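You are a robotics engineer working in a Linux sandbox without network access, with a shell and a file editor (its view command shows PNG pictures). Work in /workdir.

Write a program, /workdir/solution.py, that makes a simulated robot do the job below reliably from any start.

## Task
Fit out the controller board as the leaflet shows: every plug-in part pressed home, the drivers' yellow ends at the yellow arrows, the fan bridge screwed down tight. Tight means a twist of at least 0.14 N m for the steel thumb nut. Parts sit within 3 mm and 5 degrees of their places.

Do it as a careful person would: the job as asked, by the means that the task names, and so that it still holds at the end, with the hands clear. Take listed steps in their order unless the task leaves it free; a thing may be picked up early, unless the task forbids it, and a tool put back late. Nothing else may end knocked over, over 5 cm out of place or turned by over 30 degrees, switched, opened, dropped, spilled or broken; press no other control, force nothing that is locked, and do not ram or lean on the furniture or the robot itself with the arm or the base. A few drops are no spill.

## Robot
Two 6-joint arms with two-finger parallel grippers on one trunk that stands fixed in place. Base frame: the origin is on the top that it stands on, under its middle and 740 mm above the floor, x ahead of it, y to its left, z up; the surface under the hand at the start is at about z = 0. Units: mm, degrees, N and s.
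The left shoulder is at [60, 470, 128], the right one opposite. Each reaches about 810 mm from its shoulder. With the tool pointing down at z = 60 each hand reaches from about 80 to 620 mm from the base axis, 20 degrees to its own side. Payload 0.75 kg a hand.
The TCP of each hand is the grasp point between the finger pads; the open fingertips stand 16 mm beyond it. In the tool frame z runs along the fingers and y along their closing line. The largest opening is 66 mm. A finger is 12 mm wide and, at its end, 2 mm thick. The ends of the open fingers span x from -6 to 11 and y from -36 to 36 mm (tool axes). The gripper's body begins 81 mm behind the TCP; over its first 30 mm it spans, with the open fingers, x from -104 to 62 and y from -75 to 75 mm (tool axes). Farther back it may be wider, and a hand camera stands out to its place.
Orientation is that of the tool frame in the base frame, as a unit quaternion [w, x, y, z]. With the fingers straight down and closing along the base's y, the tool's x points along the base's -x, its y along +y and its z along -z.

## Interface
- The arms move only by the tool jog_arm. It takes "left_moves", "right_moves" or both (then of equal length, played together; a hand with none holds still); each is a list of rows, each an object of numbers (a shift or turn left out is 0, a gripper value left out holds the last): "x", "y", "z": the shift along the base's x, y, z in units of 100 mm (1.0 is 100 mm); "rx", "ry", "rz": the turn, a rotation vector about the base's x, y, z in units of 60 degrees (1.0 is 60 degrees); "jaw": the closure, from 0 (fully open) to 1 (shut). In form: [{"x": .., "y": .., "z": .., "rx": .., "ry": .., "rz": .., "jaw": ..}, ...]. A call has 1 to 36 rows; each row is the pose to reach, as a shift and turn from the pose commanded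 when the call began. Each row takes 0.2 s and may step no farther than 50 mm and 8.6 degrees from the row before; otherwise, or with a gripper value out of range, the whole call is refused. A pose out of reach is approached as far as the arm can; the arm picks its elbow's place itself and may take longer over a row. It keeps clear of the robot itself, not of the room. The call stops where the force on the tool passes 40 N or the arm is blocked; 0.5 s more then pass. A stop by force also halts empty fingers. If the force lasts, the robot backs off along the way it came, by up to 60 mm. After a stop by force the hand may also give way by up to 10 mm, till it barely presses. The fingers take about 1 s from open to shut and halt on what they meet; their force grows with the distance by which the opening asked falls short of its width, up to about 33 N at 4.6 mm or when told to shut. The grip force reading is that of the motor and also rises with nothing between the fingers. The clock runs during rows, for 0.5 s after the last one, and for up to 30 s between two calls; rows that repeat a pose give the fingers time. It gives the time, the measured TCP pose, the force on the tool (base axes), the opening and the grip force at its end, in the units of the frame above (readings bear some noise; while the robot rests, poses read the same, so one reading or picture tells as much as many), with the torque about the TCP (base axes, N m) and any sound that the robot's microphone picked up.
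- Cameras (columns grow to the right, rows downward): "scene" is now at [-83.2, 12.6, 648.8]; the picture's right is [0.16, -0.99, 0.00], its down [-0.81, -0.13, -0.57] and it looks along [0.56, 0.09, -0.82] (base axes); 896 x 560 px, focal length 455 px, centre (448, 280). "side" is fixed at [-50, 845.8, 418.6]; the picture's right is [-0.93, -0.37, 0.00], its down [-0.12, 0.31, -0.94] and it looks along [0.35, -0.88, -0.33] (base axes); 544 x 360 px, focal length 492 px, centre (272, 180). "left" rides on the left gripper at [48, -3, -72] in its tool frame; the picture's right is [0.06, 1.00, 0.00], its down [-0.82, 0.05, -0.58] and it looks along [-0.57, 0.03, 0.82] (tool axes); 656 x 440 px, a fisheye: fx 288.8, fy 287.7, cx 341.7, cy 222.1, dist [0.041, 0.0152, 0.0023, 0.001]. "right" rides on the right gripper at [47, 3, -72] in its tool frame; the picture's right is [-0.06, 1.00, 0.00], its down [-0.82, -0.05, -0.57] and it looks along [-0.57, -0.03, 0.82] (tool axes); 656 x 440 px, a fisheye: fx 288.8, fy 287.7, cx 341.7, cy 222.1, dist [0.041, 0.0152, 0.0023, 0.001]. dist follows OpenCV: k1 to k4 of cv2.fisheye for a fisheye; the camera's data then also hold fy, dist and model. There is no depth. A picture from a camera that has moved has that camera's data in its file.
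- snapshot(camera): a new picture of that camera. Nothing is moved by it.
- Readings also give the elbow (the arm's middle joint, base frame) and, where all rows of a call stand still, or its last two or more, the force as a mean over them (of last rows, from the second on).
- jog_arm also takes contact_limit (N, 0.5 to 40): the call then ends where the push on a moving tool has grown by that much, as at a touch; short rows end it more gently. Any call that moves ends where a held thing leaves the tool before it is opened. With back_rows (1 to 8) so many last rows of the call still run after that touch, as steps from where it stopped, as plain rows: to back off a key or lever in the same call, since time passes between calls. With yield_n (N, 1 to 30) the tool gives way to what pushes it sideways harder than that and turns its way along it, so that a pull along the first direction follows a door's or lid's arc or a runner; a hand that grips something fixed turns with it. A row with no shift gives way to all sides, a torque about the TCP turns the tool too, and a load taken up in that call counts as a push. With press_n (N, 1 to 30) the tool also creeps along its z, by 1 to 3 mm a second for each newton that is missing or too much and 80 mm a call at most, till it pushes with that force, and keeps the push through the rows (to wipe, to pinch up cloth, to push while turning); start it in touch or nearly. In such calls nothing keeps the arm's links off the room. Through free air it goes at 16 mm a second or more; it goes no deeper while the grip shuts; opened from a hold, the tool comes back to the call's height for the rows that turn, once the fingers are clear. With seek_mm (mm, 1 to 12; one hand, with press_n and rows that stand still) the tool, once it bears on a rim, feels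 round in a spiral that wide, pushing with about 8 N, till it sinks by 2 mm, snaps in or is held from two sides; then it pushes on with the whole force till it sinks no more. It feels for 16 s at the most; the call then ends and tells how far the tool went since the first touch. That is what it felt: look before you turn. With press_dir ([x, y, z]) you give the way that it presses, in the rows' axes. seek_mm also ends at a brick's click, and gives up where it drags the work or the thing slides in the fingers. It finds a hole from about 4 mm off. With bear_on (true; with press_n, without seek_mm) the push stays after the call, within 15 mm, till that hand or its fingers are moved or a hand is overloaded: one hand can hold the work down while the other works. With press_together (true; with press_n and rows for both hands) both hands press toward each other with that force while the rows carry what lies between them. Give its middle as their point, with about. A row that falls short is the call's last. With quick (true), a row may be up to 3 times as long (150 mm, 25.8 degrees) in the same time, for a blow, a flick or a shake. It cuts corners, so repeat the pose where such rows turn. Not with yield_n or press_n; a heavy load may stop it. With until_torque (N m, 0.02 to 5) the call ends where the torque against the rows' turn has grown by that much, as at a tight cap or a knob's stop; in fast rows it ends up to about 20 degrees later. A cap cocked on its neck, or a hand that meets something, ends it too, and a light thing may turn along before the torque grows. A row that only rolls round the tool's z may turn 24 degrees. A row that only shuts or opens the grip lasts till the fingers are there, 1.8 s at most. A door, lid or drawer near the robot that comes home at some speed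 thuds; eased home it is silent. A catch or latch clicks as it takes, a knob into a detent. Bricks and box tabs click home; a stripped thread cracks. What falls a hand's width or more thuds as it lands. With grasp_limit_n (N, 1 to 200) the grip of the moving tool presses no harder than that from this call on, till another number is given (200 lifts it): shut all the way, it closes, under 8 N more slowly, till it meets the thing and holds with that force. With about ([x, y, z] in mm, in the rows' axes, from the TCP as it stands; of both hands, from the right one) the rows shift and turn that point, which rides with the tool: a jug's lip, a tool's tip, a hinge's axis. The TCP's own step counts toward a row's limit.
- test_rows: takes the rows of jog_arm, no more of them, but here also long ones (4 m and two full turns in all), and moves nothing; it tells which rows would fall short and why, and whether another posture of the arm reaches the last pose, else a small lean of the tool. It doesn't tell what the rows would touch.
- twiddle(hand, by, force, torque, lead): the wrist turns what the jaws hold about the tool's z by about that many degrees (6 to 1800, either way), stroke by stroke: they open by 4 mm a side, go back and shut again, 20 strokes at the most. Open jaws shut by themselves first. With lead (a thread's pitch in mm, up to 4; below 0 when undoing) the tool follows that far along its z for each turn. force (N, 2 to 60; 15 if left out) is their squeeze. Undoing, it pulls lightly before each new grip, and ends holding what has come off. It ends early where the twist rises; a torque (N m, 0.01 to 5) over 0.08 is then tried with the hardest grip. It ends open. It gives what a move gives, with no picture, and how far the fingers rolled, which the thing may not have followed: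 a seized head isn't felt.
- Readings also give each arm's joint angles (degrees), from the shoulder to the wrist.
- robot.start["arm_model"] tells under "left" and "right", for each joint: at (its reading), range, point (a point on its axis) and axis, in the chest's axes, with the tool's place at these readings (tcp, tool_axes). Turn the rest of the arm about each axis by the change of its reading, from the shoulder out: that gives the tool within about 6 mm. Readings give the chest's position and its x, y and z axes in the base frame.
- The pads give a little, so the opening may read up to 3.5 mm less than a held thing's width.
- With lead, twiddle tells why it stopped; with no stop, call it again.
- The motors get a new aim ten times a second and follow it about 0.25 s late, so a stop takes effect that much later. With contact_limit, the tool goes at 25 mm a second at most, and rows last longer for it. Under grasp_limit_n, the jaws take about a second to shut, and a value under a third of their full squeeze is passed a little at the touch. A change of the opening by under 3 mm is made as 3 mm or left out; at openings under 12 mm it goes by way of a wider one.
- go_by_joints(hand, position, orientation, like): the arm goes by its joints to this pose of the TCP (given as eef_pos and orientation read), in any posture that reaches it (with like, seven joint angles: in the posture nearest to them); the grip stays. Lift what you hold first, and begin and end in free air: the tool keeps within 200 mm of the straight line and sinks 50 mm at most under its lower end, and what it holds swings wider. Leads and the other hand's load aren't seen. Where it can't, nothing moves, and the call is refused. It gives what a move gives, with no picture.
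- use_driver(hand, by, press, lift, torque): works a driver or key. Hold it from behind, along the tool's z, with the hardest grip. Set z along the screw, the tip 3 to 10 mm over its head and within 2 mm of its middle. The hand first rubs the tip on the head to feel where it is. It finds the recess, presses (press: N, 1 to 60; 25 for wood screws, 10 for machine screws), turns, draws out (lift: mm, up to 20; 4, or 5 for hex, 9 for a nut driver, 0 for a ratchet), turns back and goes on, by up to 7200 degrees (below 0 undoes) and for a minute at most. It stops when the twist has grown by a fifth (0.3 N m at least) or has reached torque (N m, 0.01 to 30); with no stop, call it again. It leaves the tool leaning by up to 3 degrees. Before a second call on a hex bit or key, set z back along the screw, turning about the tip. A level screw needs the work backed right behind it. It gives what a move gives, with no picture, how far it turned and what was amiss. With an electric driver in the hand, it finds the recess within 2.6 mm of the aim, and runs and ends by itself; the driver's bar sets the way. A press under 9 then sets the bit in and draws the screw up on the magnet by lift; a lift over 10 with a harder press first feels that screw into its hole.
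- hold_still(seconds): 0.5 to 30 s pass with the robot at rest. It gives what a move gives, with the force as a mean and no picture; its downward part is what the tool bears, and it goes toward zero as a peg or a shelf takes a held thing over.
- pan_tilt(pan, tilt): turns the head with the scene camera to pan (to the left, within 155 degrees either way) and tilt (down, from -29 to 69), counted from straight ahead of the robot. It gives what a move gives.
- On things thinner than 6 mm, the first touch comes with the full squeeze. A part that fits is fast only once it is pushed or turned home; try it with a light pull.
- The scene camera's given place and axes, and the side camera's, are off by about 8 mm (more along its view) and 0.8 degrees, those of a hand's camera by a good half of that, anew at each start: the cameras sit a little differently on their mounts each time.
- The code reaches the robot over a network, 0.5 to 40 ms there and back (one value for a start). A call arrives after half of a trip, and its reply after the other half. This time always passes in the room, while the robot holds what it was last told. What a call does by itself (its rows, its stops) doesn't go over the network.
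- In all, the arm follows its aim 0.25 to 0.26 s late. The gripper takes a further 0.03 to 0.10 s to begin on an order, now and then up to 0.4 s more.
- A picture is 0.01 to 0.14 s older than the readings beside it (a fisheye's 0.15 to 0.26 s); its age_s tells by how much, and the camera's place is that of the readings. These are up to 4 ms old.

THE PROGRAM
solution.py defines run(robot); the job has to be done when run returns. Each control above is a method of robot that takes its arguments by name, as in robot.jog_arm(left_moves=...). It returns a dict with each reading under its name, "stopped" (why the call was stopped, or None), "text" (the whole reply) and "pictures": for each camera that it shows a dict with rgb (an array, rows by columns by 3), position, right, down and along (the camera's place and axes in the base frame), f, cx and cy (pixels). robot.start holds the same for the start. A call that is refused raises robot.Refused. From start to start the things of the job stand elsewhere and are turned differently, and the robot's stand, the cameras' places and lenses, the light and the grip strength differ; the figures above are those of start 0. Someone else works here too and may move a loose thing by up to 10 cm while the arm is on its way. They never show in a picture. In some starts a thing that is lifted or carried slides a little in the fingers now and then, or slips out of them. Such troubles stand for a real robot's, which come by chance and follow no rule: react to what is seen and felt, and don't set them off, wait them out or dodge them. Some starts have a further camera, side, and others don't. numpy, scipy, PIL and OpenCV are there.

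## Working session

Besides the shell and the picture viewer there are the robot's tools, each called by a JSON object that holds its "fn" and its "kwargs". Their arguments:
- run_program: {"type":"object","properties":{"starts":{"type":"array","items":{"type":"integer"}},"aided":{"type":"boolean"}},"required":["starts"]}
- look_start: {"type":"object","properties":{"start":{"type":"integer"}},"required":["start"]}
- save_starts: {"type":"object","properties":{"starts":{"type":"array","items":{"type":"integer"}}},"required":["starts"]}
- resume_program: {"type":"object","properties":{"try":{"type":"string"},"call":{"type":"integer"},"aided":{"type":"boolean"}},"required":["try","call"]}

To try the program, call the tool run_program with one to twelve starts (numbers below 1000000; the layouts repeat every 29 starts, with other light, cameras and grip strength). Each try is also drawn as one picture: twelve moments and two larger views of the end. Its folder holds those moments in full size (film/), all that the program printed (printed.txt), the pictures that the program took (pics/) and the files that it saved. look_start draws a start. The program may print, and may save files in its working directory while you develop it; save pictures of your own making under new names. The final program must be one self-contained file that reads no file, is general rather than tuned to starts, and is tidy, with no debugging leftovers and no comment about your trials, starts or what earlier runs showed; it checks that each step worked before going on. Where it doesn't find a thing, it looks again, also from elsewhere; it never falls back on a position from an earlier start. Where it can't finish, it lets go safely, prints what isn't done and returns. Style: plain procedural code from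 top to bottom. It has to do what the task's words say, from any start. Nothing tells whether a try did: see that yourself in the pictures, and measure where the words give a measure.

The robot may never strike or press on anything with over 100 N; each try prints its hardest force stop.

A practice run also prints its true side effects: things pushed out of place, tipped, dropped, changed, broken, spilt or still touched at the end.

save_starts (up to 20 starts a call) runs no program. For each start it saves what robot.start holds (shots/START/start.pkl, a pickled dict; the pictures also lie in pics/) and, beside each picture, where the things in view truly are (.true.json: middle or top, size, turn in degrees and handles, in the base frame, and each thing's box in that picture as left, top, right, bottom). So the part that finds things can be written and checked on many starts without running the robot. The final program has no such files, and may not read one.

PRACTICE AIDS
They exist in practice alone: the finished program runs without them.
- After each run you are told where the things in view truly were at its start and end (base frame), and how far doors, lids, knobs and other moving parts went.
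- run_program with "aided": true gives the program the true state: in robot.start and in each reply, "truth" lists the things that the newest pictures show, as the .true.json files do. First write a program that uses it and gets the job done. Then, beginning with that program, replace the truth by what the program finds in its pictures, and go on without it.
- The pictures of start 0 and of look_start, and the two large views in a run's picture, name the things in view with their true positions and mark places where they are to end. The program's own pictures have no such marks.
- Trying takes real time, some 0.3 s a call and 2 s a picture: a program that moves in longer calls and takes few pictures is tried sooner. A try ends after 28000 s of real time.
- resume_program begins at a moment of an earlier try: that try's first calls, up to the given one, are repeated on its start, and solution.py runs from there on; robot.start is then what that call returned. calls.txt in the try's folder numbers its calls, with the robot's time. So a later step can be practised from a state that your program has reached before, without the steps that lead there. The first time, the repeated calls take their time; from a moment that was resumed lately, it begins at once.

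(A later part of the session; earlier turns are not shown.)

```bash
cd /workdir && cat src/k_find.py src/l_plan.py
```

```text
# ---------------------------------------------------------------- finding the large things

CELL = 2.0
GROUND = np.stack(np.meshgrid(np.arange(-40, 640, CELL), np.arange(-200, 620, CELL), indexing="ij"), -1)
ON_THE_MAT = np.diag(np.array([8, 8, 0.3, 0.002, 0.002, 0.1]) ** -2)
FREE = np.diag(np.array([8, 8, 5, 0.08, 0.08, 0.1]) ** -2)


def ground_at(height):
    return np.dstack([GROUND, np.full(GROUND.shape[:2], height)])


def open_pixels(view):
    """Which pixels of a view show something other than its rim and the fingers."""
    mask = view.valid.copy()
    for finger in view.fingers:
        for solid in finger.shape.solids:
            points = np.concatenate([np.linspace(a, b, 8) for a, b, *_ in solid_faces(solid)[1]])
            cv2.fillConvexPoly(mask, cv2.convexHull(pixels_of(view, carry(finger.pose, points)).astype(np.int32)), 0)
    return cv2.erode(mask, np.ones((7, 7)))


def ground_evidence(views, paint, height):
    """For each cell of the ground, how strongly the views speak for this paint at this height."""
    points, total, weights = ground_at(height), 0, 0.05
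    for view in views:
        pixels = pixels_of(view, points)
        cells = colour_cells(sample(view.smooth, pixels))
        weight = sample(open_pixels(view), pixels) * (view.pose[2, 3] / norm(points - view.pose[:3, 3], axis=2)) ** 3
        total = total + weight * paint_evidence(cells, (PAINT_TABLE[0, cells] + PAINT_TABLE[-1, cells]) / 2, PAINT_NAMES.index(paint))
        weights = weights + weight
    return (total / weights).astype(np.float32)


def footprint(solids, place, size, corner):
    mask = np.zeros(size, np.float32)
    for solid in solids:
        corners = (carry(place, solid.lower)[:, :2] - corner) / CELL
        cv2.fillConvexPoly(mask, np.rint(16 * corners[:, ::-1]).astype(np.int32), 1, shift=4)
    return mask


def best_place(evidence, solids, taken=(), yaws=range(-90, 90, 3)):
    """The level pose at which a footprint covers most evidence and has least round it, apart from what is taken."""
    half = int(max(norm(solid.lower, axis=1).max() for solid in solids) / CELL) + 6
    for thing in taken:
        evidence = evidence * (1 - cv2.dilate(footprint(thing.shape.firm, thing.pose, evidence.shape, GROUND[0, 0]), np.ones((3, 3))))
    padded = cv2.copyMakeBorder(evidence, half, half, half, half, cv2.BORDER_CONSTANT)
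    best = -np.inf, None
    for yaw in yaws:
        inside = footprint(solids, pose(turn_about(Z, yaw)), (2 * half + 1,) * 2, -half * CELL)
        scores = cv2.matchTemplate(padded, 2 * inside - cv2.dilate(inside, np.ones((9, 9))), cv2.TM_CCORR)
        if scores.max() > best[0]:
            best = scores.max(), pose(turn_about(Z, yaw), (*GROUND.reshape(-1, 2)[scores.argmax()], 0))
    return best[1]


def best_fit(things, views, known, prior):
    """Of some guesses at a large thing, the one whose edges fit the views best."""
    for thing in things:
        near = sorted(views, key=lambda view: -view_worth(view, thing.pose[:3, 3]))[:5]
        thing.met = refine(thing, near, known, (6, 4, 3, 2, 1.5, 1.2), prior)
    return max(things, key=lambda thing: thing.met)


def view_worth(view, point):
    """How well a view shows a point: its scale there, less where the rim or the fingers are near."""
    if not hasattr(view, "opening"):
        view.opening = blur(open_pixels(view), 8)
    offset = point - view.pose[:3, 3]
    return sample(view.opening, pixels_of(view, point[None]))[0] ** 4 * 200 * (-offset[2]) ** 0.5 / norm(offset) ** 1.5


def place_of_board(views):
    return best_place(ground_evidence(views, "pcb", PCB_TOP), SHAPES["board"].firm[1:2])


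def find_bridge(views, known):
    place = best_place(ground_evidence(views, "teal", 13), SHAPES["bridge"].firm[:1], [t for t in known if t.kind != "rest"])
    lies = ((12, X, 0), (1, X, 0), (7, X, 4), (7, X, -4), (7, Y, 14), (7, Y, -14))
    guesses = [make_thing("bridge", place @ pose(turn_about(axis, tilt), (0, 0, height))) for height, axis, tilt in lies]
    return best_fit([best_fit(guesses, views, known, FREE)], views, known, FREE)


def find_fixtures(job, views):
    """The leaflet, the tray, the holders, the bridge and its rest, as far as the views show them."""
    white = ground_evidence(views, "holder", 5)
    behind = carry(inverse(job.board.pose), ground_at(0))
    strip = best_place(ground_evidence(views, "paper", 3) * (behind[..., 0] > 150) * (behind[..., 1] < 240),
                       [block(0, 0, 14, 420, (0, 1), "paper")], yaws=range(-15, 16))
    found = [make_thing("leaflet", strip @ shift(-9, 0, 0))]
    before = carry(inverse(strip), ground_at(0))[..., 0] < -8
    white *= before & (behind[..., 1] > -320) & (behind[..., 1] < 260)
    wood = ground_evidence(views, "wood", 0) * before * (behind[..., 0] > -200)
    edge = np.cumsum(np.clip(wood, -1, 1).sum(0)).argmax()
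    found.append(make_thing("bench", shift(job.board.pose[0, 3], GROUND[0, edge, 1] + CELL / 2, 0)))
    place = best_place(ground_evidence(views, "tray", 10), SHAPES["tray"].firm[:1])
    found.append(best_fit([make_thing("tray", place)], views, [], ON_THE_MAT))
    for _ in range(2):
        place = best_place(white, SHAPES["plug holder"].firm[:1], [job.board, *found])
        guesses = [make_thing(kind, place @ pose(turn_about(Z, turn))) for kind in ("driver holder", "plug holder") for turn in (0, 180)]
        found.append(best_fit(guesses, views, [job.board], ON_THE_MAT))
    found.append(find_bridge(views, [job.board, *found]))
    rest = best_fit([make_thing("rest", best_place(white, SHAPES["rest"].firm, [job.board, *found]))], views, found, ON_THE_MAT)
    if rest.met < 0.35:
        rest.pose = pose(frame(Z, found[-1].pose[:3, 0]), found[-1].pose[:3, 3] * [1, 1, 0])
    return [*found, rest]


# ---------------------------------------------------------------- finding the small parts

TELLING_PAINTS = {"driver": ("navy", "purple", "yellow", "gold"), "red fuse": ("red",), "blue fuse": ("blue",), "relay": ("grey",),
                  "memory stick": ("cream",), "green plug": ("green",), "orange plug": ("orange",), "black plug": ("black",),
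                  "nut": ("steel",)}
DULL_KINDS = ("blue fuse", "black plug", "nut", "memory stick")
HEIGHTS, LEAST_TRUST = (4, 10, 16, 23, 32), 0.025


def expectation(view, known):
    """For every other pixel of a view: its colour's cell, how likely known things make that, and their range."""
    rows, columns = view.valid.shape
    rays = pixel_rays(view.lens, np.stack(np.meshgrid(np.arange(0, columns, 2), np.arange(0, rows, 2)), -1)) @ view.pose[:3, :3].T
    hits = trace(known, view.pose[:3, 3], rays.reshape(-1, 3))
    cells = colour_cells(view.smooth[::2, ::2])
    odds = background_odds(cells, hits.paints.reshape(cells.shape), 0.9)
    return cells, odds, (hits.ranges.reshape(cells.shape) * open_pixels(view)[::2, ::2]).astype(np.float32)


def part_evidence(views, known, kinds):
    """For each kind, height and cell of the ground: how strongly the views speak for such a part there."""
    points = np.array([ground_at(height) for height in HEIGHTS], np.float32)
    totals, weights = dict.fromkeys(kinds, 0), 0.25
    for view in views:
        cells, odds, ranges = expectation(view, known)
        pixels = np.array([pixels_of(view, level) / 2 for level in points], np.float32)
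        reach = norm(points - view.pose[:3, 3].astype(np.float32), axis=-1)
        weight = (sample(ranges, pixels) > reach - 8) * (float(view.pose[2, 3]) / reach) ** 2 * (200 / reach)
        weights = weights + weight
        for kind in kinds:
            evidence = np.max([paint_evidence(cells, odds, PAINT_NAMES.index(paint)) for paint in TELLING_PAINTS[kind]], 0)
            totals[kind] = totals[kind] + weight * sample(np.maximum(evidence, -0.7).astype(np.float32), pixels)
    return {kind: np.array([blur(level, 1.8) for level in total / weights]) for kind, total in totals.items()}


def peaks(evidence, allowed, count):
    """The places of the highest peaks that stand alone, with their heights."""
    best = np.maximum(evidence.max(0), 0).astype(np.float32)
    best = (best - cv2.morphologyEx(best, cv2.MORPH_OPEN, np.ones((17, 17))) - blur(best, 8)) * allowed
    i, k = np.nonzero((best == cv2.dilate(best, np.ones((11, 11)))) & (best > 0))
    order = np.argsort(-best[i, k])[:count]
    return [(best[a, b], np.r_[GROUND[a, b], HEIGHTS[evidence[:, a, b].argmax()]]) for a, b in zip(i[order], k[order])]


def work_area(job):
    """How readily a part is taken to lie on each cell of the ground; less so on the board, whose print misleads."""
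    places = carry(inverse(job.board.pose), ground_at(0))
    allowed = (places[..., 1] < 252) & (places[..., 0] > -270) & ((places[..., 0] < 175) | (places[..., 1] < 222))
    for thing in job.things:
        places = carry(inverse(thing.pose), ground_at(0))
        if thing.kind == "leaflet":
            allowed &= places[..., 0] < -5
        if thing.kind == "bench":
            allowed &= places[..., 1] > -30
    robot = footprint(job.surroundings[0].shape.firm, np.eye(4), allowed.shape, GROUND[0, 0])
    board = footprint(job.board.shape.firm[1:2], job.board.pose, allowed.shape, GROUND[0, 0])
    return allowed * (1 - cv2.dilate(robot, np.ones((11, 11)))) * (1 - 0.6 * board)


def best_views(views, point, count):
    """Some views that show a point well and from different sides."""
    worths, sides, chosen = np.array([view_worth(view, point) for view in views]), unit([view.pose[:3, 3] - point for view in views]), []
    for _ in range(count):
        index = worths.argmax()
        if worths[index] > 0.03:
            chosen.append(views[index])
            worths = worths * np.minimum(1, norm(sides - sides[index], axis=1) / 0.6)
    return chosen


def centre_of(thing):
    return carry(thing.pose, thing.shape.middle)


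def overlaps(thing, others):
    """Whether a thing takes up room that another one has."""
    points = carry(thing.pose, 0.6 * thing.shape.edges.points[::3] + 0.4 * thing.shape.middle)
    return any(np.mean(clearance(other.shape.bulk, carry(inverse(other.pose), points)) < -0.5) > 0.2 for other in others)


def find_parts(job, views, wanted):
    """The parts that the views show beyond the known things, of each kind up to as many as wanted names."""
    known, allowed, found = [job.board, *job.things], work_area(job), []
    for kinds in ([kind for kind in TELLING_PAINTS if kind not in DULL_KINDS], DULL_KINDS):
        kinds = [kind for kind in kinds if kind in wanted]
        evidence, guesses = part_evidence(views, known + found, kinds), []
        for kind in kinds:
            spots = peaks(evidence[kind], allowed, wanted.count(kind) + 3)
            for height, spot in spots:
                if height > 0.25 * spots[0][0] and len(best_views(views, spot, 4)) > 1:
                    guesses.append(fit_part(kind, spot, best_views(views, spot, 4), known + found))
        for holder in [thing for thing in job.things if thing.kind == "plug holder" and "memory stick" in kinds]:
            stick = make_thing("memory stick", holder.pose @ shift(*STICK_POCKET))
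            guesses.append(fit_part(stick.kind, centre_of(stick), best_views(views, centre_of(stick), 4), known + found, [stick.pose]))
        for thing in sorted(guesses, key=lambda thing: -thing.trust):
            if thing.trust > LEAST_TRUST and [t.kind for t in found].count(thing.kind) < wanted.count(thing.kind) \
                    and not overlaps(thing, [t for t in known + found if t.kind in PART_SOLIDS]):
                found.append(thing)
        job.guesses = getattr(job, "guesses", []) + guesses  # dev
    return found


# ---------------------------------------------------------------- planning how a part gets to its place

HALF_TURN = pose(turn_about(Z, 180))
STANDOFF = 50


def opening_for(widths, spare):
    return np.maximum(widths + spare, 12.5)


def slants(tools):
    return np.degrees(np.arccos(np.clip(-tools[..., 2, 2], -1, 1)))


def reach_room(arm, tools):
    """The least room of the joints at these poses, a little back from them and a little over them."""
    stations = np.array([tools, tools @ shift(0, 0, -STANDOFF), shift(0, 0, 30) @ tools])
    return joint_room(arm, joints_to(arm, stations, UPRIGHT_WRIST)).min(0)


def finger_room(maps, tools, gaps):
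    """The margin that the fingers keep from things at these poses and on their way in."""
    points = finger_points(gaps)
    return np.minimum(side_room(maps, carry_each(tools, points)), side_room(maps, carry_each(tools @ shift(0, 0, -9), points[:, ::3])))


def body_headroom(maps, tools):
    """How far the hand's body stays over things at these poses, and over a wide margin round them on its way there."""
    return np.minimum(headroom(maps[2], carry_each(tools, BODY_SKIN)),
                      headroom(maps[-1], carry_each(tools @ shift(0, 0, -STANDOFF), BODY_SKIN)) - 4)


def usable_grips(arm, maps, places, grips, steepest):
    """The grips that a hand can take or leave among the things, with how far it may open there and what each is worth."""
    tools = places @ grips.tools
    grips = Record(**{**vars(grips), "at": tools, "room": reach_room(arm, tools)})
    grips = select(grips, (slants(tools) < steepest) & (grips.room > 2))
    grips = select(grips, in_batches(functools.partial(body_headroom, maps), 200, grips.at) > 4)
    rooms = [in_batches(functools.partial(finger_room, maps), 100, grips.at, opening_for(grips.widths, spare) if spare else grips.widths)
             for spare in (0, 3.4, 6, 9)]
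    rooms = np.minimum.accumulate(rooms)[1:]
    margins = np.minimum(rooms, np.array([[1.4], [2.7], [4.2]])) + np.array([[0], [0.01], [0.02]])
    grips.margins = margins.max(0)
    grips.openings = opening_for(grips.widths, np.array([3.4, 6, 9])[margins.argmax(0)])
    grips.worths = grips.holds + 0.3 * np.sqrt(np.abs(grips.margins) / 3) * np.where(grips.margins > 0, 1, -2) \
        - 0.003 * slants(grips.at) - 0.3 * np.maximum(0, 1 - grips.room / 12)
    for tool in arm.failures:
        grips.worths -= 0.25 * (norm(grips.at[:, :3, 3] - tool[:3, 3], axis=1) < 7) * (np.sum(grips.at[:, :3, :3] * tool[:3, :3], (1, 2)) > 2.8)
    return select(grips, np.argsort(-grips.worths)[:np.sum(grips.margins > -1)])


def fitting_grips(job, maps, kind, goals):
    """The grips with which the left hand can bring a part home, each with the pose that the part then has."""
    grips = turning_grips() if kind == "nut" else grips_of(kind)
    grips = select(grips, (slants(grips.tools) < 31) & (grips.holds > 0.55))
    goals = goals[::4] if kind == "nut" else goals
    grips = Record(**{name: np.concatenate([column] * len(goals)) for name, column in vars(grips).items()},
                   goals=np.repeat(goals, len(grips.tools), 0))
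    grips = usable_grips(job.arms["left"], maps, grips.goals, grips, 32)
    tips = carry_each(grips.tools, TIP[None])[:, 0]
    across = np.abs(grips.tools[:, 1 if kind in ("driver", "bridge") else 0, 1]) < 0.5
    grips.worths += - 0.012 * slants(grips.tools) - 0.1 * np.maximum(0, 3 - tips[:, 2])
    if kind == "nut":
        grips.worths += 0.003 * np.minimum(grips.room, 60)
    else:
        grips.worths -= 0.2 * across + 0.03 * norm(tips[:, :2] - (kind == "driver") * np.array([2, 0]), axis=1)
    return select(grips, np.argsort(-grips.worths)[:np.sum(grips.margins > 0)])


def direct_plan(job, maps, thing, finals):
    """The best grip with which the left hand takes a part as it lies and brings it home, or None."""
    finals = Record(**vars(finals), index=np.arange(len(finals.worths)))
    picks = usable_grips(job.arms["left"], maps, thing.pose, finals, 55)
    if len(picks.worths):
        totals = picks.worths + finals.worths[picks.index]
        best = totals.argmax()
        return Record(worth=totals[best], arm=job.arms["left"], pick=select(picks, best), aside=False)


@functools.cache
def meeting_poses():
    turns = Rotation.random(2500, np.random.default_rng(5)).as_matrix()
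    places = [(x, y, z) for x, y in ((210, -10), (280, -10)) for z in (115, 150, 190)]
    return np.array([pose(turn, place) for place in places for turn in turns])


def meeting_places(job, maps, giver, taker):
    """The best poses of a part at which the right hand, with one grip, can pass it to the left one, with another."""
    places, costs = meeting_poses(), meeting_poses()[:, 2, 3] * 0.003
    for arm, grip in ((job.arms["right"], giver), (job.arms["left"], taker)):
        tools = places @ grip
        keep = (tools[:, 2, 2] < 0.3) & (tools[:, 1, 2] * np.sign(arm.shoulder[1]) < 0.3)
        places, costs, tools = places[keep], costs[keep], tools[keep]
        room = reach_room(arm, tools)
        costs = costs + 0.03 * np.maximum(0, 30 - room) + 0.3 * (tools @ arm.mount)[:, 2, 2]
        places, costs = places[room > 8], costs[room > 8]
    clear = np.min([in_batches(lambda tools: hand_headroom(maps, tools, 30), 300, places @ grip @ shift(0, 0, back))
                    for grip in (giver, taker) for back in (0, -STANDOFF)], 0)
    return places[np.argsort(costs + 9 * (clear < 15))[:min(4, np.sum(clear >= 15))]]


def takers_for(giver, width, finals):
    """The final grips that leave room for the fingers of another grip, each worth less the nearer it comes to them."""
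    finals = select(finals, finals.tools[:, :3, 2] @ giver[:3, 2] < 0.3)
    if len(finals.worths):
        apart = np.minimum(*(hands_apart(giver, width, finals.tools, gaps) for gaps in (finals.widths, opening_for(finals.widths, 6))))
        finals.worths = finals.worths - 0.2 * np.maximum(0, 3.5 - apart)
        finals = select(finals, apart > 0.8)
    if len(finals.worths):
        apart = bodies_apart(giver, finals.tools)
        finals.worths = finals.worths - 0.015 * np.maximum(0, 32 - apart)
        finals = select(finals, np.argsort(-finals.worths + 9 * (apart < 16))[:np.sum(apart >= 16)])
    return finals


def distinct(grips, count):
    return select(grips, np.sort(np.unique(grips.tools.round(1), axis=0, return_index=True)[1])[:count])


def handover_plan(job, maps, thing, finals):
    """The best grip for the right hand to take a part with, so that the left one can take it over; or None."""
    picks = usable_grips(job.arms["right"], maps, thing.pose, grips_of(thing.kind), 50)
    finals, pairs = distinct(finals, 160), []
    for index in range(min(len(picks.worths), 500)):
        pick, leading = select(picks, index), max((pair[0] for pair in pairs), default=-9)
        takers = takers_for(pick.tools, pick.widths, select(finals, pick.worths + finals.worths > leading - 0.03))
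        if len(takers.worths):
            pairs.append((pick.worths + takers.worths[0], pick, takers.tools[0]))
    for worth, pick, taker in sorted(pairs, key=lambda pair: -pair[0])[:12]:
        if len(meeting_places(job, maps, pick.tools, taker)):
            return Record(worth=worth - 0.35, arm=job.arms["right"], pick=pick, aside=False)


def moving_plan(job, maps, thing):
    """The best grip of either hand for carrying a part to a free spot, or None."""
    plans = []
    for arm in job.arms.values():
        picks = usable_grips(arm, maps, thing.pose, grips_of(thing.kind), 55)
        if len(picks.worths):
            plans.append(Record(worth=picks.worths[0], arm=arm, pick=select(picks, 0), aside=True))
    return max(plans, key=lambda plan: plan.worth, default=None)


def resting_places(job, arm, maps):
    """Poses in which the part in a hand can be laid on a free spot that both hands reach, the best first."""
    held, spots = arm.held, np.array([(x, y, 0) for x in range(100, 380, 12) for y in range(-80, 130, 12)], float)
    taken = (maps[0] > 0.5).astype(np.uint8)
    room = cv2.distanceTransform(1 - taken, cv2.DIST_L2, 5)[tuple((spots[:, :2] - MAP_CORNER).astype(int).T)]
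    far = np.max([norm(spots - one.shoulder * [1, 1, 0], axis=1) for one in job.arms.values()], 0)
    costs = 0.04 * np.maximum(0, 42 - room) + 0.012 * np.maximum(0, far - 510) + 0.02 * np.maximum(0, 175 - norm(spots, axis=1))
    order = np.argsort(costs + 9 * (room < held.shape.radius + 4))[:12]
    flats = FLAT_TURNS[4:5] if held.kind == "bridge" else FLAT_TURNS
    turns = np.array([turn_about(Z, yaw) @ flat for flat in flats for yaw in range(0, 360, 30)])
    lifts = -lowest_points(held.kind, turns, np.zeros((len(turns), 3)))
    places = np.array([pose(turn, spot + lift * Z - turn @ held.shape.middle) for spot in spots[order] for turn, lift in zip(turns, lifts)])
    tools = places @ inverse(held.in_hand)
    sunk = np.maximum(0, 0.5 - carry_each(tools, finger_points(held.width + 8, 50))[..., 2].min(1))
    costs = np.repeat(costs[order], len(turns)) + 0.004 * slants(tools) + 0.3 * sunk + 0.02 * np.maximum(0, 20 - reach_room(arm, tools)) \
        + 0.1 * np.tile(lifts, len(order)) / held.shape.radius + (0.3 if "fuse" in held.kind else -0.6) * (places[:, 2, 2] > 0.9)
    places[:, 2, 3] += sunk
    tools[:, 2, 3] += sunk
    fit = (reach_room(arm, tools) > 2) & (sunk < 5) & (body_headroom(maps, tools) > 6)
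    fit &= headroom(maps[2], carry_each(tools, finger_points(held.width + 10)[::3])) > -0.5
    return places[fit][np.argsort(costs[fit])[:5]]
```

```bash
cd /workdir && cat src/f_search.py src/e_edges.py
```

```text
# ---------------------------------------------------------------- telling paints apart

LEVELS = 32


def paint_table():
    """For each paint, how likely each colour is under any shade and sheen; the last row is for unknown things."""
    random = np.random.default_rng(1)
    count, rows = 60000, []
    for (*colour, shade, gleam), shiny in zip(PAINTS.values(), SHINY):
        chances = random.random((3, count, 1))
        light = (np.array(colour) / 255) ** 2.2 * np.exp(random.normal(0, shade, (count, 1)))
        light *= np.exp(random.normal(0, 0.04 + 0.08 * np.ptp(colour) / max(colour) + 0.05 * shiny, (count, 3)))
        light *= np.where(chances[0] < 0.25 * shiny, 1.5 * (PAINT_COLOURS[0] / 255) ** 2.2, 1)
        light *= np.where(chances[1] < 0.15, random.uniform(0.1, 0.7, (count, 1)), 1)
        light += random.exponential(gleam, (count, 1)) * np.where(chances[2] < 0.15, 10, 1)
        counts = np.bincount(colour_cells(255 * light ** (1 / 2.2) + random.normal(0, 2.5, (count, 3))), minlength=LEVELS ** 3)
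        rows.append(gaussian_filter(counts.reshape((LEVELS,) * 3) / count, 0.6, mode="reflect").ravel() + 2e-7)
    unknown = gaussian_filter(np.mean(rows, 0).reshape((LEVELS,) * 3), 1.0, mode="reflect").ravel()
    return np.array([*rows, unknown], np.float32)


def colour_cells(colours):
    levels = (np.sqrt(np.clip(colours, 0, 244) / 245) * LEVELS).astype(int)
    return (levels[..., 0] * LEVELS + levels[..., 1]) * LEVELS + levels[..., 2]


PAINT_TABLE = paint_table()


def background_odds(cells, paints, error=1.5):
    """How likely each pixel's colour is if it shows what is known to be there, allowing for small errors of place."""
    odds = 0.1 * PAINT_TABLE[-1][cells]
    for paint in np.unique(paints):
        share = np.minimum(2 * blur((paints == paint).astype(np.float32), error), 1)
        odds += 0.9 * share * PAINT_TABLE[paint][cells]
    return odds


def paint_evidence(cells, background, paint):
    return np.log(np.clip(PAINT_TABLE[paint, cells] / background, 0.08, 12))


# ---------------------------------------------------------------- finding how a part lies

PATCH, PATCH_CELL, SAMPLES, BEARINGS = 128, 0.55, 72, 8
FLAT_TURNS = np.array([frame(up, np.roll(up, 1)).T for up in (X, -X, Y, -Y, Z, -Z)])
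# For each round of the search: poses kept, offspring of each, their shake (mm), their twist (radians) and the maps' softness.
STAGES = [(644, 4, 3.0, 0.05, 3), (200, 8, 2.2, 0.14, 3), (100, 12, 1.3, 0.12, 2),
          (50, 20, 0.9, 0.09, 2), (25, 30, 0.5, 0.06, 1), (14, 40, 0.3, 0.035, 1)]


def sphere_points(count):
    heights = 1 - (2 * np.arange(count) + 1) / count
    angles = np.arange(count) * np.pi * (3 - np.sqrt(5))
    return np.c_[np.sqrt(1 - heights ** 2)[:, None] * np.c_[np.cos(angles), np.sin(angles)], heights]


ASPECT_DIRECTIONS = sphere_points(260)


@functools.cache
def aspects(kind):
    """For each direction to look from: evenly spread points of the faces and of the edges that are seen."""
    shape, random, rows = SHAPES[kind], np.random.default_rng(2), []
    steps = np.linspace(-shape.radius, shape.radius, 44)
    flat = np.stack(np.meshgrid(steps, steps), -1).reshape(-1, 2)
    edges = shape.edges
    planes = shape.seen.planes[edges.solids[:, None], edges.faces]
    for direction in ASPECT_DIRECTIONS:
        eye = shape.middle + 150 * direction
        rays = unit(shape.middle + flat @ frame(direction, X + 0.3 * Y)[:, :2].T - eye)
        ranges, solids, _ = cast(shape.seen, eye, rays)
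        hit = np.nonzero(solids >= 0)[0]
        faces = hit[np.linspace(0, len(hit) - 1, SAMPLES).astype(int)]
        facing = (planes[..., :3] @ eye > planes[..., 3]).sum(1)
        clear = cast(shape.seen, eye, unit(edges.points - eye))[0] > norm(edges.points - eye, axis=1) - 0.5
        weights = edges.lengths * norm(np.cross(edges.tangents, direction), axis=1) * clear
        weights *= np.where(edges.rounded, facing == 1, facing > 0) * np.where(facing == 1, 1, 0.6) * shape.boldness
        chosen = np.searchsorted(np.cumsum(weights), (np.arange(SAMPLES) + random.random()) / SAMPLES * weights.sum())
        rows.append((eye + rays[faces] * ranges[faces, None], shape.paints[solids[faces]], len(hit) * (steps[1] - steps[0]) ** 2,
                     edges.points[chosen], edges.tangents[chosen], weights.sum()))
    faces, paints, areas, points, tangents, lengths = (np.array(column) for column in zip(*rows))
    return Record(points=(np.concatenate([faces, points], 1) - shape.middle).astype(np.float32), paints=paints,
                  areas=areas, tangents=tangents.astype(np.float32), lengths=lengths)


def make_patch(view, centre, known):
    """A view redrawn as seen straight toward centre, with what known things lead one to expect in it."""
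    eye = view.pose[:3, 3]
    depth = norm(centre - eye)
    axes = frame(centre - eye, view.pose[:3, 0])
    steps = (np.arange(PATCH) - (PATCH - 1) / 2) * PATCH_CELL
    rays = unit(np.stack([*np.meshgrid(steps, steps), np.full((PATCH, PATCH), depth)], -1)) @ axes.T
    pixels = pixels_of(view, eye + rays)
    colours = sample(view.smooth, pixels)
    hits = trace([*known, *view.fingers], eye, rays.reshape(-1, 3))
    paints = hits.paints.reshape(PATCH, PATCH)
    cells = colour_cells(colours)
    hidden = (paints == PAINT_NAMES.index("finger")) & (hits.ranges.reshape(PATCH, PATCH) < depth - 22)
    usable = cv2.erode(((sample(view.valid, pixels) > 0.99) & ~hidden).astype(np.uint8), np.ones((5, 5))).astype(np.float32)
    tones = blur(np.sqrt(colours + np.float32(4)), 0.8)
    slopes = np.stack([cv2.Sobel(tones, cv2.CV_32F, *order, scale=1 / 8) for order in ((1, 0), (0, 1))], -1)
    angles = np.arange(BEARINGS) * np.pi / BEARINGS
    strengths = norm(slopes @ np.array([-np.sin(angles), np.cos(angles)], np.float32), axis=2)
    strengths = np.maximum(strengths - 0.6 * np.roll(strengths, BEARINGS // 2, 2), 0)
    lines = strengths ** 2 / (strengths ** 2 + (0.8 * view.grain) ** 2)
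    expected = cv2.dilate((cv2.morphologyEx(hits.paints.reshape(PATCH, PATCH).astype(np.uint8), cv2.MORPH_GRADIENT, np.ones((3, 3))) > 0).astype(np.uint8), np.ones((3, 3)))
    lines = (lines * (1 - 0.5 * expected[..., None]) - 0.25) * usable[..., None]
    return Record(view=view, eye=eye, axes=axes, depth=depth, rays=rays, cells=cells, usable=usable, lines=lines,
                  ranges=hits.ranges.reshape(PATCH, PATCH), background=background_odds(cells, paints))


def patch_maps(patch, kind, softness):
    """The evidence for each paint of a kind of part, and for edges of each bearing, blurred by softness."""
    paints = np.zeros((len(PAINTS), PATCH, PATCH), np.float32)
    for paint in np.unique(SHAPES[kind].paints):
        paints[paint] = blur(paint_evidence(patch.cells, patch.background, paint) * patch.usable, 0.5 * softness)
    spread = cv2.dilate(patch.lines, cv2.getStructuringElement(cv2.MORPH_ELLIPSE, (2 * int(softness) + 1,) * 2))
    return paints.ravel(), np.moveaxis(blur(spread, 0.6 * softness), 2, 0).ravel()


def quick_scores(kind, patches, maps, turns, middles):
    table, total = aspects(kind), 0
    for patch, (paints, lines) in zip(patches, maps):
        aspect = (np.einsum("hij,hi->hj", turns, patch.eye - middles) @ ASPECT_DIRECTIONS.T).argmax(1)
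        into = (turns.transpose(0, 2, 1) @ patch.axes).astype(np.float32)
        points = table.points[aspect] @ into + ((middles - patch.eye) @ patch.axes).astype(np.float32)[:, None]
        spots = points[..., :2] * (np.float32(patch.depth / PATCH_CELL) / points[..., 2:]) + np.float32(PATCH / 2)
        spots = np.clip(spots, 0, PATCH - 1).astype(np.int32)
        spots = spots[..., 1] * PATCH + spots[..., 0]
        seen = points[..., 2] < patch.ranges.ravel()[spots] + 4
        tangents = table.tangents[aspect] @ into[:, :, :2]
        bearings = np.rint(np.arctan2(tangents[..., 1], tangents[..., 0]) * (BEARINGS / np.pi)).astype(np.int32) % BEARINGS
        faces = paints[table.paints[aspect] * PATCH ** 2 + spots[:, :SAMPLES]] * seen[:, :SAMPLES]
        edges = lines[bearings * PATCH ** 2 + spots[:, SAMPLES:]] * seen[:, SAMPLES:]
        nearness = (patch.depth / points[:, 0, 2]) ** 2
        total = total + nearness * (faces.mean(1) * table.areas[aspect] + 4 * edges.mean(1) * table.lengths[aspect])
    return total / len(patches)


def lowest_points(kind, turns, middles):
    shape = SHAPES[kind]
    return (turns[:, 2] @ (shape.corners - shape.middle).T).min(1) + middles[:, 2]


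def evolve(kind, patches, turns, middles, stages, freedom=np.eye(6)):
    """Shakes poses ever more finely, as far as freedom lets them move, and keeps those that agree best with the patches."""
    random = np.random.default_rng(3)
    for keep, brood, shake, twist, softness in stages:
        maps = [patch_maps(patch, kind, softness) for patch in patches]
        steps = random.normal(size=(keep, brood, 6)) * np.repeat([shake, twist], 3) @ freedom
        steps[:, 0] = 0
        turns = Rotation.from_rotvec(steps[..., 3:].reshape(-1, 3)).as_matrix() @ np.repeat(turns[:keep], brood, 0)
        middles = (middles[:keep, None] + steps[..., :3]).reshape(-1, 3)
        middles[:, 2] -= np.minimum(lowest_points(kind, turns, middles), 0)
        scores = quick_scores(kind, patches, maps, turns, middles).reshape(keep, brood)
        best = np.arange(keep) * brood + scores.argmax(1)
        best = best[np.argsort(-scores.max(1))]
        turns, middles = turns[best], middles[best]
        repeats = np.tril(likeness(kind, turns, turns) > np.cos(1.5 * twist + 0.1), -1).any(1)
        order = np.argsort(repeats, kind="stable")
        turns, middles = turns[order], middles[order]
    return [pose(turn, middle - turn @ SHAPES[kind].middle) for turn, middle in zip(turns[:6], middles)]


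def likely_poses(kind, patches, centre):
    """The few poses of a part near centre that agree best with the patches, by a search over all its turns."""
    yaws = Rotation.from_rotvec(np.outer(np.arange(24) * np.pi / 12, Z)).as_matrix()
    turns = np.r_[(yaws[:, None] @ FLAT_TURNS).reshape(-1, 3, 3), Rotation.random(500, np.random.default_rng(4)).as_matrix()]
    return evolve(kind, patches, turns, np.tile(centre, (len(turns), 1)), STAGES)


def nearby_poses(kind, patches, guess, freedom=np.eye(6)):
    """The few poses near a guess that agree best with the patches."""
    turns, middles = np.tile(guess[:3, :3], (100, 1, 1)), np.tile(carry(guess, SHAPES[kind].middle), (100, 1))
    return evolve(kind, patches, turns, middles, [(100, 6, 3, 0.35, 3), *STAGES[2:]], freedom)[:4]


def likeness(kind, first, second):
    """The cosine of the angle between turns, where turns that a part's symmetry makes alike count as the same."""
    axes = np.einsum("aik,bik->abk", first, second)
    if kind == "nut":
        return axes[..., 2]
    sideways = axes[..., 0] + axes[..., 1]
    return (axes[..., 2] + (sideways if kind == "driver" else np.abs(sideways)) - 1) / 2


def refine(thing, views, known, reaches=(3, 2, 1.5, 1.2), prior=np.diag(np.repeat([3, 0.15], 3) ** -2.0), anchor=None):
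    """Moves a thing till its edges meet those in the views. Returns the share of its edges that were met."""
    first = thing.pose if anchor is None else anchor
    for number, reach in enumerate(reaches):
        if number % 2 == 0:
            seen = [visible_edges(view, thing, known) for view in views]
        matrix, pull = prior, prior @ step_between(thing.pose, first)
        met = total = 0
        for view, edges in zip(views, seen):
            if len(edges.index):
                misses, weights, moves = edge_terms(view, thing.pose, edges, reach)
                weights = weights * thing.shape.boldness[edges.index]
                met += np.sum(weights * tapered(misses, 1.5))
                total += np.sum(np.minimum(edges.spans, 6) / 6 * thing.shape.boldness[edges.index])
                weighted = moves.T * weights * tapered(misses, 1.2 * reach) / 0.5 ** 2
                matrix, pull = matrix + weighted @ moves, pull + weighted @ misses
        thing.pose = nudged(thing.pose, np.linalg.solve(matrix, pull))
    thing.certainty = matrix
    return FAINTNESS.get(thing.kind, 1) * met / max(total, 1)


def exact_score(thing, patches):
    """The evidence of the colours for a thing, in mm2 a view, from drawing it into the patches."""
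    total = 0
    for patch in patches:
        hits = trace([thing], patch.eye, patch.rays.reshape(-1, 3))
        own = (hits.things == 0) & (hits.ranges < patch.ranges.ravel() + 1)
        evidence = paint_evidence(patch.cells.ravel()[own], patch.background.ravel()[own], hits.paints[own])
        total += evidence @ patch.usable.ravel()[own] * PATCH_CELL ** 2
    return total / len(patches)


def judged(kind, places, views, known, patches, **options):
    """The best of some guesses at a part's pose, each refined. Its trust is above zero as far as it is really there."""
    found = []
    for place in places:
        thing = Record(kind=kind, shape=SHAPES[kind], pose=place)
        thing.met = refine(thing, views, known, **options)
        colour = exact_score(thing, patches)
        thing.score = colour / FAINTNESS.get(kind, 1) ** 2 + 900 * thing.met
        thing.trust = (thing.met - 0.25) * np.clip(colour / (2.5 * thing.shape.radius ** 2), 0.25, 1) * (1.5 if kind == "driver" else 1)
        found.append(thing)
    return max(found, key=lambda thing: thing.score)


def fit_part(kind, centre, views, known, guesses=None):
    """The part of this kind near centre as the views show it. Without guesses, all its turns are searched."""
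    patches = [make_patch(view, centre, known) for view in views]
    return judged(kind, guesses or likely_poses(kind, patches, centre), views, known, patches)


# ---------------------------------------------------------------- matching the edges of shapes with pictures

PIXELS_PER_RADIAN = 290.0


def trace(things, eye, rays):
    """What unit rays from the eye meet first, the mat at the latest: range, thing (-1: mat), paint and normal."""
    hits = Record(ranges=np.minimum(eye[2] / np.maximum(-rays[:, 2], 1e-3), 2000), things=np.full(len(rays), -1),
                  paints=np.zeros(len(rays), int), normals=np.tile(Z, (len(rays), 1)))
    for index, thing in enumerate(things):
        turn, shape = thing.pose[:3, :3], thing.shape
        local_eye = (eye - thing.pose[:3, 3]) @ turn
        offset = turn @ (shape.middle - local_eye)
        along = rays @ offset
        near = np.nonzero(offset @ offset - along * np.abs(along) < shape.radius ** 2)[0]
        if len(near):
            ranges, solids, faces = cast(shape.seen, local_eye, rays[near] @ turn)
            first = ranges < hits.ranges[near] + 1.5 * (hits.things[near] < 0)
            near, solids, faces = near[first], solids[first], faces[first]
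            hits.ranges[near], hits.things[near], hits.paints[near] = ranges[first], index, shape.paints[solids]
            hits.normals[near] = shape.seen.planes[solids, faces, :3] @ turn.T
    return hits


def visible_edges(view, thing, others):
    """The edge samples of a thing that a view should show, and the change of tone expected across each."""
    eye, edges = view.pose[:3, 3], thing.shape.edges
    planes = thing.shape.seen.planes[edges.solids[:, None], edges.faces]
    facing = planes[..., :3] @ carry(inverse(thing.pose), eye) > planes[..., 3]
    points = carry(thing.pose, edges.points)
    inside = sample(view.valid, pixels_of(view, points)) > 0.99
    index = np.nonzero(inside & np.where(edges.rounded, facing.sum(1) == 1, facing.any(1)))[0]
    rays, tangents = points[index] - eye, edges.tangents[index] @ thing.pose[:3, :3].T
    ranges = norm(rays, axis=1)
    across = np.cross(rays / ranges[:, None], tangents)
    spans = norm(across, axis=1) * edges.lengths[index] * PIXELS_PER_RADIAN / ranges
    across = unit(across)
    side = across * ranges[:, None] * 0.9 / PIXELS_PER_RADIAN
    hits = trace([thing, *others, *view.fingers], eye, unit(np.r_[rays - side, rays + side]))
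    own, paints = hits.things.reshape(2, -1) == 0, hits.paints.reshape(2, -1)
    normals, depths = hits.normals.reshape(2, -1, 3), hits.ranges.reshape(2, -1) - ranges
    slack = 0.3 + 1.2 * ranges / PIXELS_PER_RADIAN / np.maximum(0.2, np.abs(np.sum(normals * unit(rays), 2)))
    tones = np.sqrt(PAINT_COLOURS[paints] * (0.75 + 0.25 * normals[..., 2:]))
    seen = (own & (np.abs(depths) < slack)).any(0) & (depths > -slack).all(0) & (spans > 0.7)
    seen &= (paints[0] != paints[1]) | (np.sum(normals[0] * normals[1], 1) < 0.85) | (depths.max(0) > 4)
    return Record(index=index[seen], points=edges.points[index[seen]], across=across[seen], spans=spans[seen],
                  changes=(tones[1] - tones[0])[seen] * ~SHINY[paints[:, seen]].any(0)[:, None],
                  paints=paints[:, seen], own=own[:, seen])


def edge_terms(view, place, edges, reach):
    """Looks for each edge up to reach pixels to both sides of where a thing at this place would show it.

    Returns how far off each was found, its weight, and how a nudge of the thing moves it."""
    eye, points = view.pose[:3, 3], carry(place, edges.points)
    sizes = norm(points - eye, axis=1, keepdims=True) / PIXELS_PER_RADIAN
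    across = unit(edges.across - unit(points - eye) * np.sum(edges.across * unit(points - eye), 1, keepdims=True))
    middle = pixels_of(view, points)
    sideways = pixels_of(view, points + across * sizes) - middle
    lengthways = pixels_of(view, points + np.cross(across, unit(points - eye)) * sizes) - middle
    lengthways *= np.minimum(edges.spans, 9)[:, None] / 3
    steps = np.arange(-np.ceil(2 * reach) - 3, np.ceil(2 * reach) + 4) / 2
    pixels = middle[:, None, None] + steps[:, None, None] * sideways[:, None, None] \
        + np.array([-1, 0, 1])[:, None] * lengthways[:, None, None]
    profile = sample(view.sharp, pixels).mean(2)
    slopes = (profile[:, 3:-1] + profile[:, 4:] - profile[:, 1:-3] - profile[:, :-4]) / 3
    to_tones = 0.5 / np.sqrt(profile[:, 3:-3] + 4)
    before, here, after = (norm(part * to_tones, axis=2) for part in (slopes[:, :-2], slopes[:, 1:-1], slopes[:, 2:]))
    agreement = np.einsum("nsk,nk->ns", slopes[:, 1:-1] * to_tones, unit(edges.changes)) / (here + 1e-6)
    sureness = np.clip(norm(edges.changes, axis=1, keepdims=True) / 2.5, 0, 1)
    offsets = steps[3:-3] + 0.25 * (before - after) / np.minimum(before + after - 2 * here, -1e-6)
    scores = ((here > before) & (here >= after)) * here ** 2 / (here ** 2 + view.grain ** 2) * here ** 0.25
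    scores *= 1 - sureness * np.clip(0.55 - agreement, 0, 0.95)
    best = (scores * np.exp(-0.5 * (steps[3:-3] / (0.6 * reach)) ** 2)).argmax(1)
    rows = np.arange(len(best))
    weights = np.minimum(scores[rows, best], 1) * np.minimum(edges.spans, 6) / 6
    moves = np.c_[across, np.cross(points - place[:3, 3], across)] / sizes
    return np.clip(offsets[rows, best], -reach, reach), weights, moves


def tapered(misses, width):
    return np.maximum(0, 1 - (misses / width) ** 2) ** 2
```

```bash
cd /workdir && cat xp.py edit.py why.py t55.py; cat lg.sh; cat dev.py | head -60
```

```text
"experiment helpers"
import dev
from dev import *
START=os.getcwd().split('start')[-1]
class Tap:
    "counts calls; keeps truth and sounds"
    def __init__(s,robot,n=0): s.r=robot; s.start=robot.start; s.Refused=robot.Refused; s.truth={}; s.n=n; s.sounds=[]; s.note(robot.start)
    def note(s,r):
        for name in {o['name'] for o in r.get('truth') or []}: 
            new=[o for o in r['truth'] if o['name']==name]
            s.truth[name]=new+[o for o in s.truth.get(name,[]) if all(norm(np.subtract(o['centre'],q['centre']))>12 for q in new)] if name in('stepper driver','steel thumb nut') else new
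    def __getattr__(s,k):
        def f(**a):
            s.n+=1
            try: r=getattr(s.r,k)(**a)
            except s.Refused as e: open('log.txt','a').write('REFUSED %s %s\n'%(k,str(e)[:200])); raise
            s.note(r); s.last=r
            s.sounds+=[l for l in txt(r) if 'click' in l or 'thud' in l or 'crack' in l or 'sound' in l or 'hear' in l]
            return r
        return f
def txt(r): return [l for l in r['text'].split('\n') if not (':' in l and l.split(':')[0] in r and 'sound' not in l) and 'allow a turn' not in l]
def sounds(job): s=job.robot.sounds; job.robot.sounds=[]; return s or ''
def deg(s): return np.round(s*[1,1,1,57.3,57.3,57.3],1)
COUNT=[0]
def log(job,*a,shots=None):
    tag=''
    if shots:
        views,t,known=shots; COUNT[0]+=1; tag='#%d'%COUNT[0]; os.makedirs('shots',exist_ok=True); ims=[]
        for v in views:
            c=centre_of(t); half=int(np.clip(1.25*t.shape.radius*290/norm(c-v.pose[:3,3]),25,300)); ims.append(cv2.resize(overlay(v,[t],known,c,half,max(1,200//half),1.15),(240,240),interpolation=cv2.INTER_AREA))
            cv2.putText(ims[-1],tag+' '+str(a[0]),(2,14),0,0.45,(0,255,255))
        cv2.imwrite('shots/%03d.jpg'%COUNT[0],np.hstack(ims))
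        pickle.dump(([slim(v) for v in views],(t.kind,t.pose),[(k.kind,k.pose) for k in known if k.kind!='finger']),open('shots/%03d.pkl'%COUNT[0],'wb'))
    open('log.txt','a').write('%.0f/%d/%.0f '%(job.reply['t'],job.robot.n,time.process_time())+' '.join(map(str,a))+' '+tag+'\n')
def check(job,t,fresh=False):
    if not job.robot.truth: return centre_of(t).round().tolist()
    if fresh: job.robot.snapshot(camera='left')
    off=np.r_[job.grid%50-25,0]; c=centre_of(t)-off
    T=[o for n,l in job.robot.truth.items() if KIND.get(n)==t.kind for o in l]
    if not T: return 'no truth'
    o=min(T,key=lambda o:norm(c-o['centre']))
    return 'true %s yaw %s tilt %s, off %s tilt %.0f'%(o['centre'],o.get('yaw'),o.get('tilt'),(c-o['centre']).round(1),np.degrees(np.arccos(np.clip(t.pose[2,2],-1,1)))) if fresh or norm(c-o['centre'])>1.6 else 'ok'
def checkpoint(job,name,**more):
    os.makedirs('ck',exist_ok=True); r=job.robot; job.robot=None; g=vars(job).pop('guesses',None)
    pickle.dump((job,more),open('ck/%d.pkl'%r.n,'wb')); job.robot=r; open('log.txt','a').write('CHECKPOINT %d %s\n'%(r.n,name))
def restore(robot,run,n):
    job,more=pickle.load(open(f'/workdir/runs/{run}/ck/{n}.pkl','rb')); job.robot=Tap(robot,n); return job,Record(**more)
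def show(name,ims,cols=3,scale=1.0): mont(ims,cols,'/workdir/v/'+name+'.png',scale)
def slim(v):
    p=dict(v.picture); p['rgb']=cv2.imencode('.jpg',p['rgb'],[cv2.IMWRITE_JPEG_QUALITY,97,cv2.IMWRITE_JPEG_SAMPLING_FACTOR,cv2.IMWRITE_JPEG_SAMPLING_FACTOR_444])[1]
    return Record(**{**{k:x for k,x in vars(v).items() if k not in('image','smooth','sharp','valid','fingers','opening')},'picture':p})
def fat(v):
    p=dict(v.picture)
    if p['rgb'].ndim<3: p['rgb']=cv2.imdecode(p['rgb'],1)
    w=make_view(p,v.pose); vars(w).update(vars(v)); w.fingers=fingers_at(v.tool,v.gap); return w
def load_job(st):
    D=pickle.load(open(f'/workdir/data/survey_{st}.pkl','rb')); off=np.r_[(D['grid'])%50-25,0]
    V=[fat(v) for v in D['left']+D['right']]
    F=[make_thing(k,p) for k,p in pickle.load(open(f'/workdir/data/fix_{st}.pkl','rb'))]
    job=Record(board=F[0],things=F[1:],arms=D['arms'],grid=D['grid']); job.surroundings=surroundings(job,job.board.pose)
    T=[(KIND[o['name']],np.array(o['centre'])+off,o) for o in D['truth'] if o['name'] in KIND]
    return job,V,T,D
KIND['fan bridge']='bridge'
for _k in ('log','check','deg','sounds','checkpoint','txt'): setattr(dev,_k,globals()[_k])
def probe(job,arm,view):
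    "how the own camera sees the held part at the believed pose"
    t=make_thing(arm.held.kind,view.tool@arm.held.in_hand); p0=t.pose
    m0=refine(Record(**vars(t)),[view],known_but(job),(1.2,),np.eye(6)*1e6)
    m1=refine(t,[view],known_but(job),(4,3,2,1.5,1.2),in_tool_axes(view.tool,np.array([1,0.3,1,0.01,0.08,0.01])**-2))
    log(job,'probe %.2f -> %.2f'%(m0,m1),deg(step_between(arm.held.in_hand,inverse(view.tool)@t.pose)),shots=([view],make_thing(t.kind,p0),known_but(job)))
dev.probe=probe
def start_job(robot):
    job=begin(Tap(robot)); views=first_survey(job); job.tasks=task_list(job.board.pose); take_stock(job,views); return job,views
def sub(p,*pairs):
    p='/workdir/src/'+p+'.py'; s=open(p).read()
    for a,b in pairs:
        assert s.count(a)==1,(p,a,s.count(a)); s=s.replace(a,b)
    open(p,'w').write(s)
from xp import *
def why(job,thing):
    maps=room_maps(job,thing); print(thing.kind,centre_of(thing).round(),'axes z',thing.pose[2,:3].round(2))
    for arm in job.arms.values():
        g=grips_of(thing.kind); at=thing.pose@g.tools; s=slants(at); room=reach_room(arm,at)
        for lim in (55,70):
            k=(s<lim); a=k&(room>2)
            if not a.any(): print(arm.hand,lim,k.sum(),'unreachable',room[k].max().round(1)); continue
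            b=in_batches(functools.partial(body_headroom,maps),200,at[a]); f=in_batches(functools.partial(finger_room,maps),100,at[a],opening_for(g.widths[a],3.4))
            print(arm.hand,lim,'slant ok',k.sum(),'reach',a.sum(),'body',(b>4).sum(),'finger',(f>-1).sum(),(f>0).sum(),'both',((b>4)&(f>-1)).sum(),'best finger with body %.1f'%f[b>4].max(initial=-99),'best body with finger %.1f'%b[f>-1].max(initial=-99))
if __name__=='__main__':
    job,more=pickle.load(open(sys.argv[1],'rb')); why(job,more['thing'])
from xp import *
def load(run,n):
    V,t,k=pickle.load(open('runs/%s/shots/%03d.pkl'%(run,n),'rb')); return [fat(v) for v in V],make_thing(*t),[make_thing(*x) for x in k]
if __name__=='__main__':
    V,t,K=load('029_start2',95); home=K[0].pose@shift(*SOCKETS['relay'],SOCKET_TOP); c=carry(home,SHAPES['relay'].middle)
    P=[make_patch(v,c,K) for v in V]
    for name,G in (('home',[home]),('likely',likely_poses('relay',P,c)),('near',nearby_poses('relay',P,home))):
        for g in G:
            f=judged('relay',[g],V,K,P); print(name,f.pose[2,:3],centre_of(f),'met %.2f score %.0f trust %.2f'%(f.met,f.score,f.trust))
#!/bin/bash
# short log: lg.sh run [grep -v pattern]
cut -c1-400 runs/$1/log.txt | grep -v "^CHECK" | sed -e 's/stopped in row \([0-9]*\) ([a-z]* hand)/row \1/' -e 's/the force on the tool changed by as much as was asked; the commanded pose now lies on the row.s line, as far along as the tool got/CONTACT/' -e 's/it sank and bears again, or is held from two sides; the commanded pose is now the measured one/SANK/' -e 's/np.float64(\([-0-9.]*\))/\1/g' -e 's/  */ /g' | grep -v "${2:-zzzz}" | cut -c1-${3:-170}
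import os,sys,glob,pickle,time
os.environ['OPENBLAS_NUM_THREADS']='1'
for _f in sorted(glob.glob('/workdir/src/*.py')): exec(compile(open(_f).read(),_f,'exec'))
from mont import mont
np.set_printoptions(precision=2,suppress=True,linewidth=200)
def bgr(a): return np.ascontiguousarray(np.clip(a,0,255).astype(np.uint8)[...,::-1])
def ortho(v,x0,x1,y0,y1,z,s,T=np.eye(4),img=None):
    A,B=np.meshgrid(x0+(np.arange(int((x1-x0)*s))+.5)/s,y1-(np.arange(int((y1-y0)*s))+.5)/s)
    uv=pixels_of(v,carry(T,np.stack([A,B,np.full_like(A,z)],-1))).astype(np.float32)
    return cv2.remap(v.sharp if img is None else img,uv,None,cv2.INTER_CUBIC)
def old_views(name):
    L=pickle.load(open(f'/workdir/data/{name}.pkl','rb')); V=[]
    for kind,h,r,cmd in L:
        if kind=='snap':
            p=r['pictures'][h]; R=r['readings']
            T=pose(Rotation.from_matrix(np.array([p['right'],p['down'],p['along']]).T).as_matrix(),p['position'])
            v=Record(image=p['rgb'].astype(np.float32),lens=Record(focal=np.array([p['f'],p.get('fy',p['f'])]),centre=np.array([p['cx'],p['cy']]),dist=p.get('dist')),pose=T.copy(),read=T,hand=h,aim=p.get('aim'),truth=r.get('truth'),cmd=cmd[h] if h in cmd else None)
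            if h in('left','right'):
                w,x,y,z=R[h+'_orientation']; v.tool=pose(Rotation.from_quat([x,y,z,w]).as_matrix(),R[h+'_eef_pos']); v.q=np.array(R[h+'_joint angles'])[[0,1,3,4,5,6]]; v.gap=R[h+'_finger_gap']
            V.append(v)
    return L[0][2],V
def prep(v,fingers=()):
    v.image=v.image.astype(np.float32); m=mat_mask(v.image)>0; v.image=v.image*(PAINT_COLOURS[0]/np.median(v.image[m],0)).astype(np.float32); v.smooth=blur(v.image,0.6); v.sharp=blur(v.image,0.5)
    h,w=v.image.shape[:2]; yy,xx=np.mgrid[:h,:w]
    val=(np.hypot(xx-v.lens.centre[0],yy-v.lens.centre[1])<322)&(xx>3)&(yy>3)&(xx<w-4)&(yy<h-4)
    v.fingers=list(fingers); v.grain=0.35
    if not fingers:
        f=cv2.morphologyEx((blur(v.image,1).max(2)<75).astype(np.uint8),cv2.MORPH_OPEN,np.ones((9,9)))
        n,lab=cv2.connectedComponents(f); keep=np.unique(lab[380:]); f=np.isin(lab,keep[keep>0]).astype(np.uint8); f[:135]=0
        val&=cv2.dilate(f,np.ones((15,15)))==0
    v.valid=val.astype(np.float32); return v
def overlay(v,things,others=(),centre=None,half=60,scale=4,gain=1.3,draw=True):
    if centre is None: c=np.array([328,220]); box=(0,0,656,440)
    else:
        c=pixels_of(v,np.array(centre,float)); box=(int(c[0]-half),int(c[1]-half),2*half,2*half)
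    M=np.array([[scale,0,-scale*box[0]+(scale-1)/2],[0,scale,-scale*box[1]+(scale-1)/2]],float)
    im=bgr(cv2.warpAffine(v.sharp*gain,M,(int(box[2]*scale),int(box[3]*scale)),flags=cv2.INTER_CUBIC))
    for t in things if draw else []:
        e=visible_edges(v,t,[o for o in [*things,*others] if o is not t]); E=t.shape.edges
        d=E.tangents[e.index]*E.lengths[e.index,None]*0.3
        A=pixels_of(v,carry(t.pose,e.points-d))@M[:,:2].T+M[:,2]; B=pixels_of(v,carry(t.pose,e.points+d))@M[:,:2].T+M[:,2]
        for a,b in zip(A,B): cv2.line(im,tuple((a*16).astype(int)),tuple((b*16).astype(int)),(255,0,255),1,cv2.LINE_AA,4)
    return im
def fit_dims(build,P,insts,spacing=3,sched=(4,3,2,2,1.5,1.5,1.2),fixed=(),cam=True,sig=2.0,pose_sig=None,quiet=False):
    "insts: Records with pose, views, others; fits dims P, poses, and (cam) each view's pose against its grid information"
    names=[k for k in P if k not in fixed]; P=dict(P); P0=dict(P)
    for reach in sched:
        sh=make_shape(build(Record(**P)),spacing); D=[]
        for k in names:
            Q=dict(P);Q[k]+=0.05; pl=planes_of([s for s in build(Record(**Q)) if s.role!='hull']).planes.astype(float)
            E=sh.edges; a=pl[E.solids[:,None],E.faces]; b=sh.seen.planes[E.solids[:,None],E.faces].astype(float)
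            g=lambda p:p[...,3]-np.einsum('nfk,nk->nf',p[...,:3],E.points)
            A=np.concatenate([b[...,:3],E.tangents[:,None]],1)
            D.append(np.linalg.solve(A,np.c_[(g(a)-g(b))/0.05,np.zeros(len(A))][...,None])[...,0])
        D=np.array(D).reshape(len(names),len(sh.edges.points),3); n=len(names); N=n+6*len(insts)
        H=np.zeros((N,N)); g=np.zeros(N); st=[]; back=[]
        H[:n,:n]+=np.eye(n)/sig**2; g[:n]+=np.array([P0[k]-P[k] for k in names])/sig**2
        for i,t in enumerate(insts):
            t.shape=sh; sl=slice(n+6*i,n+6*i+6)
            if not hasattr(t,'pose0'): t.pose0=t.pose.copy()
```

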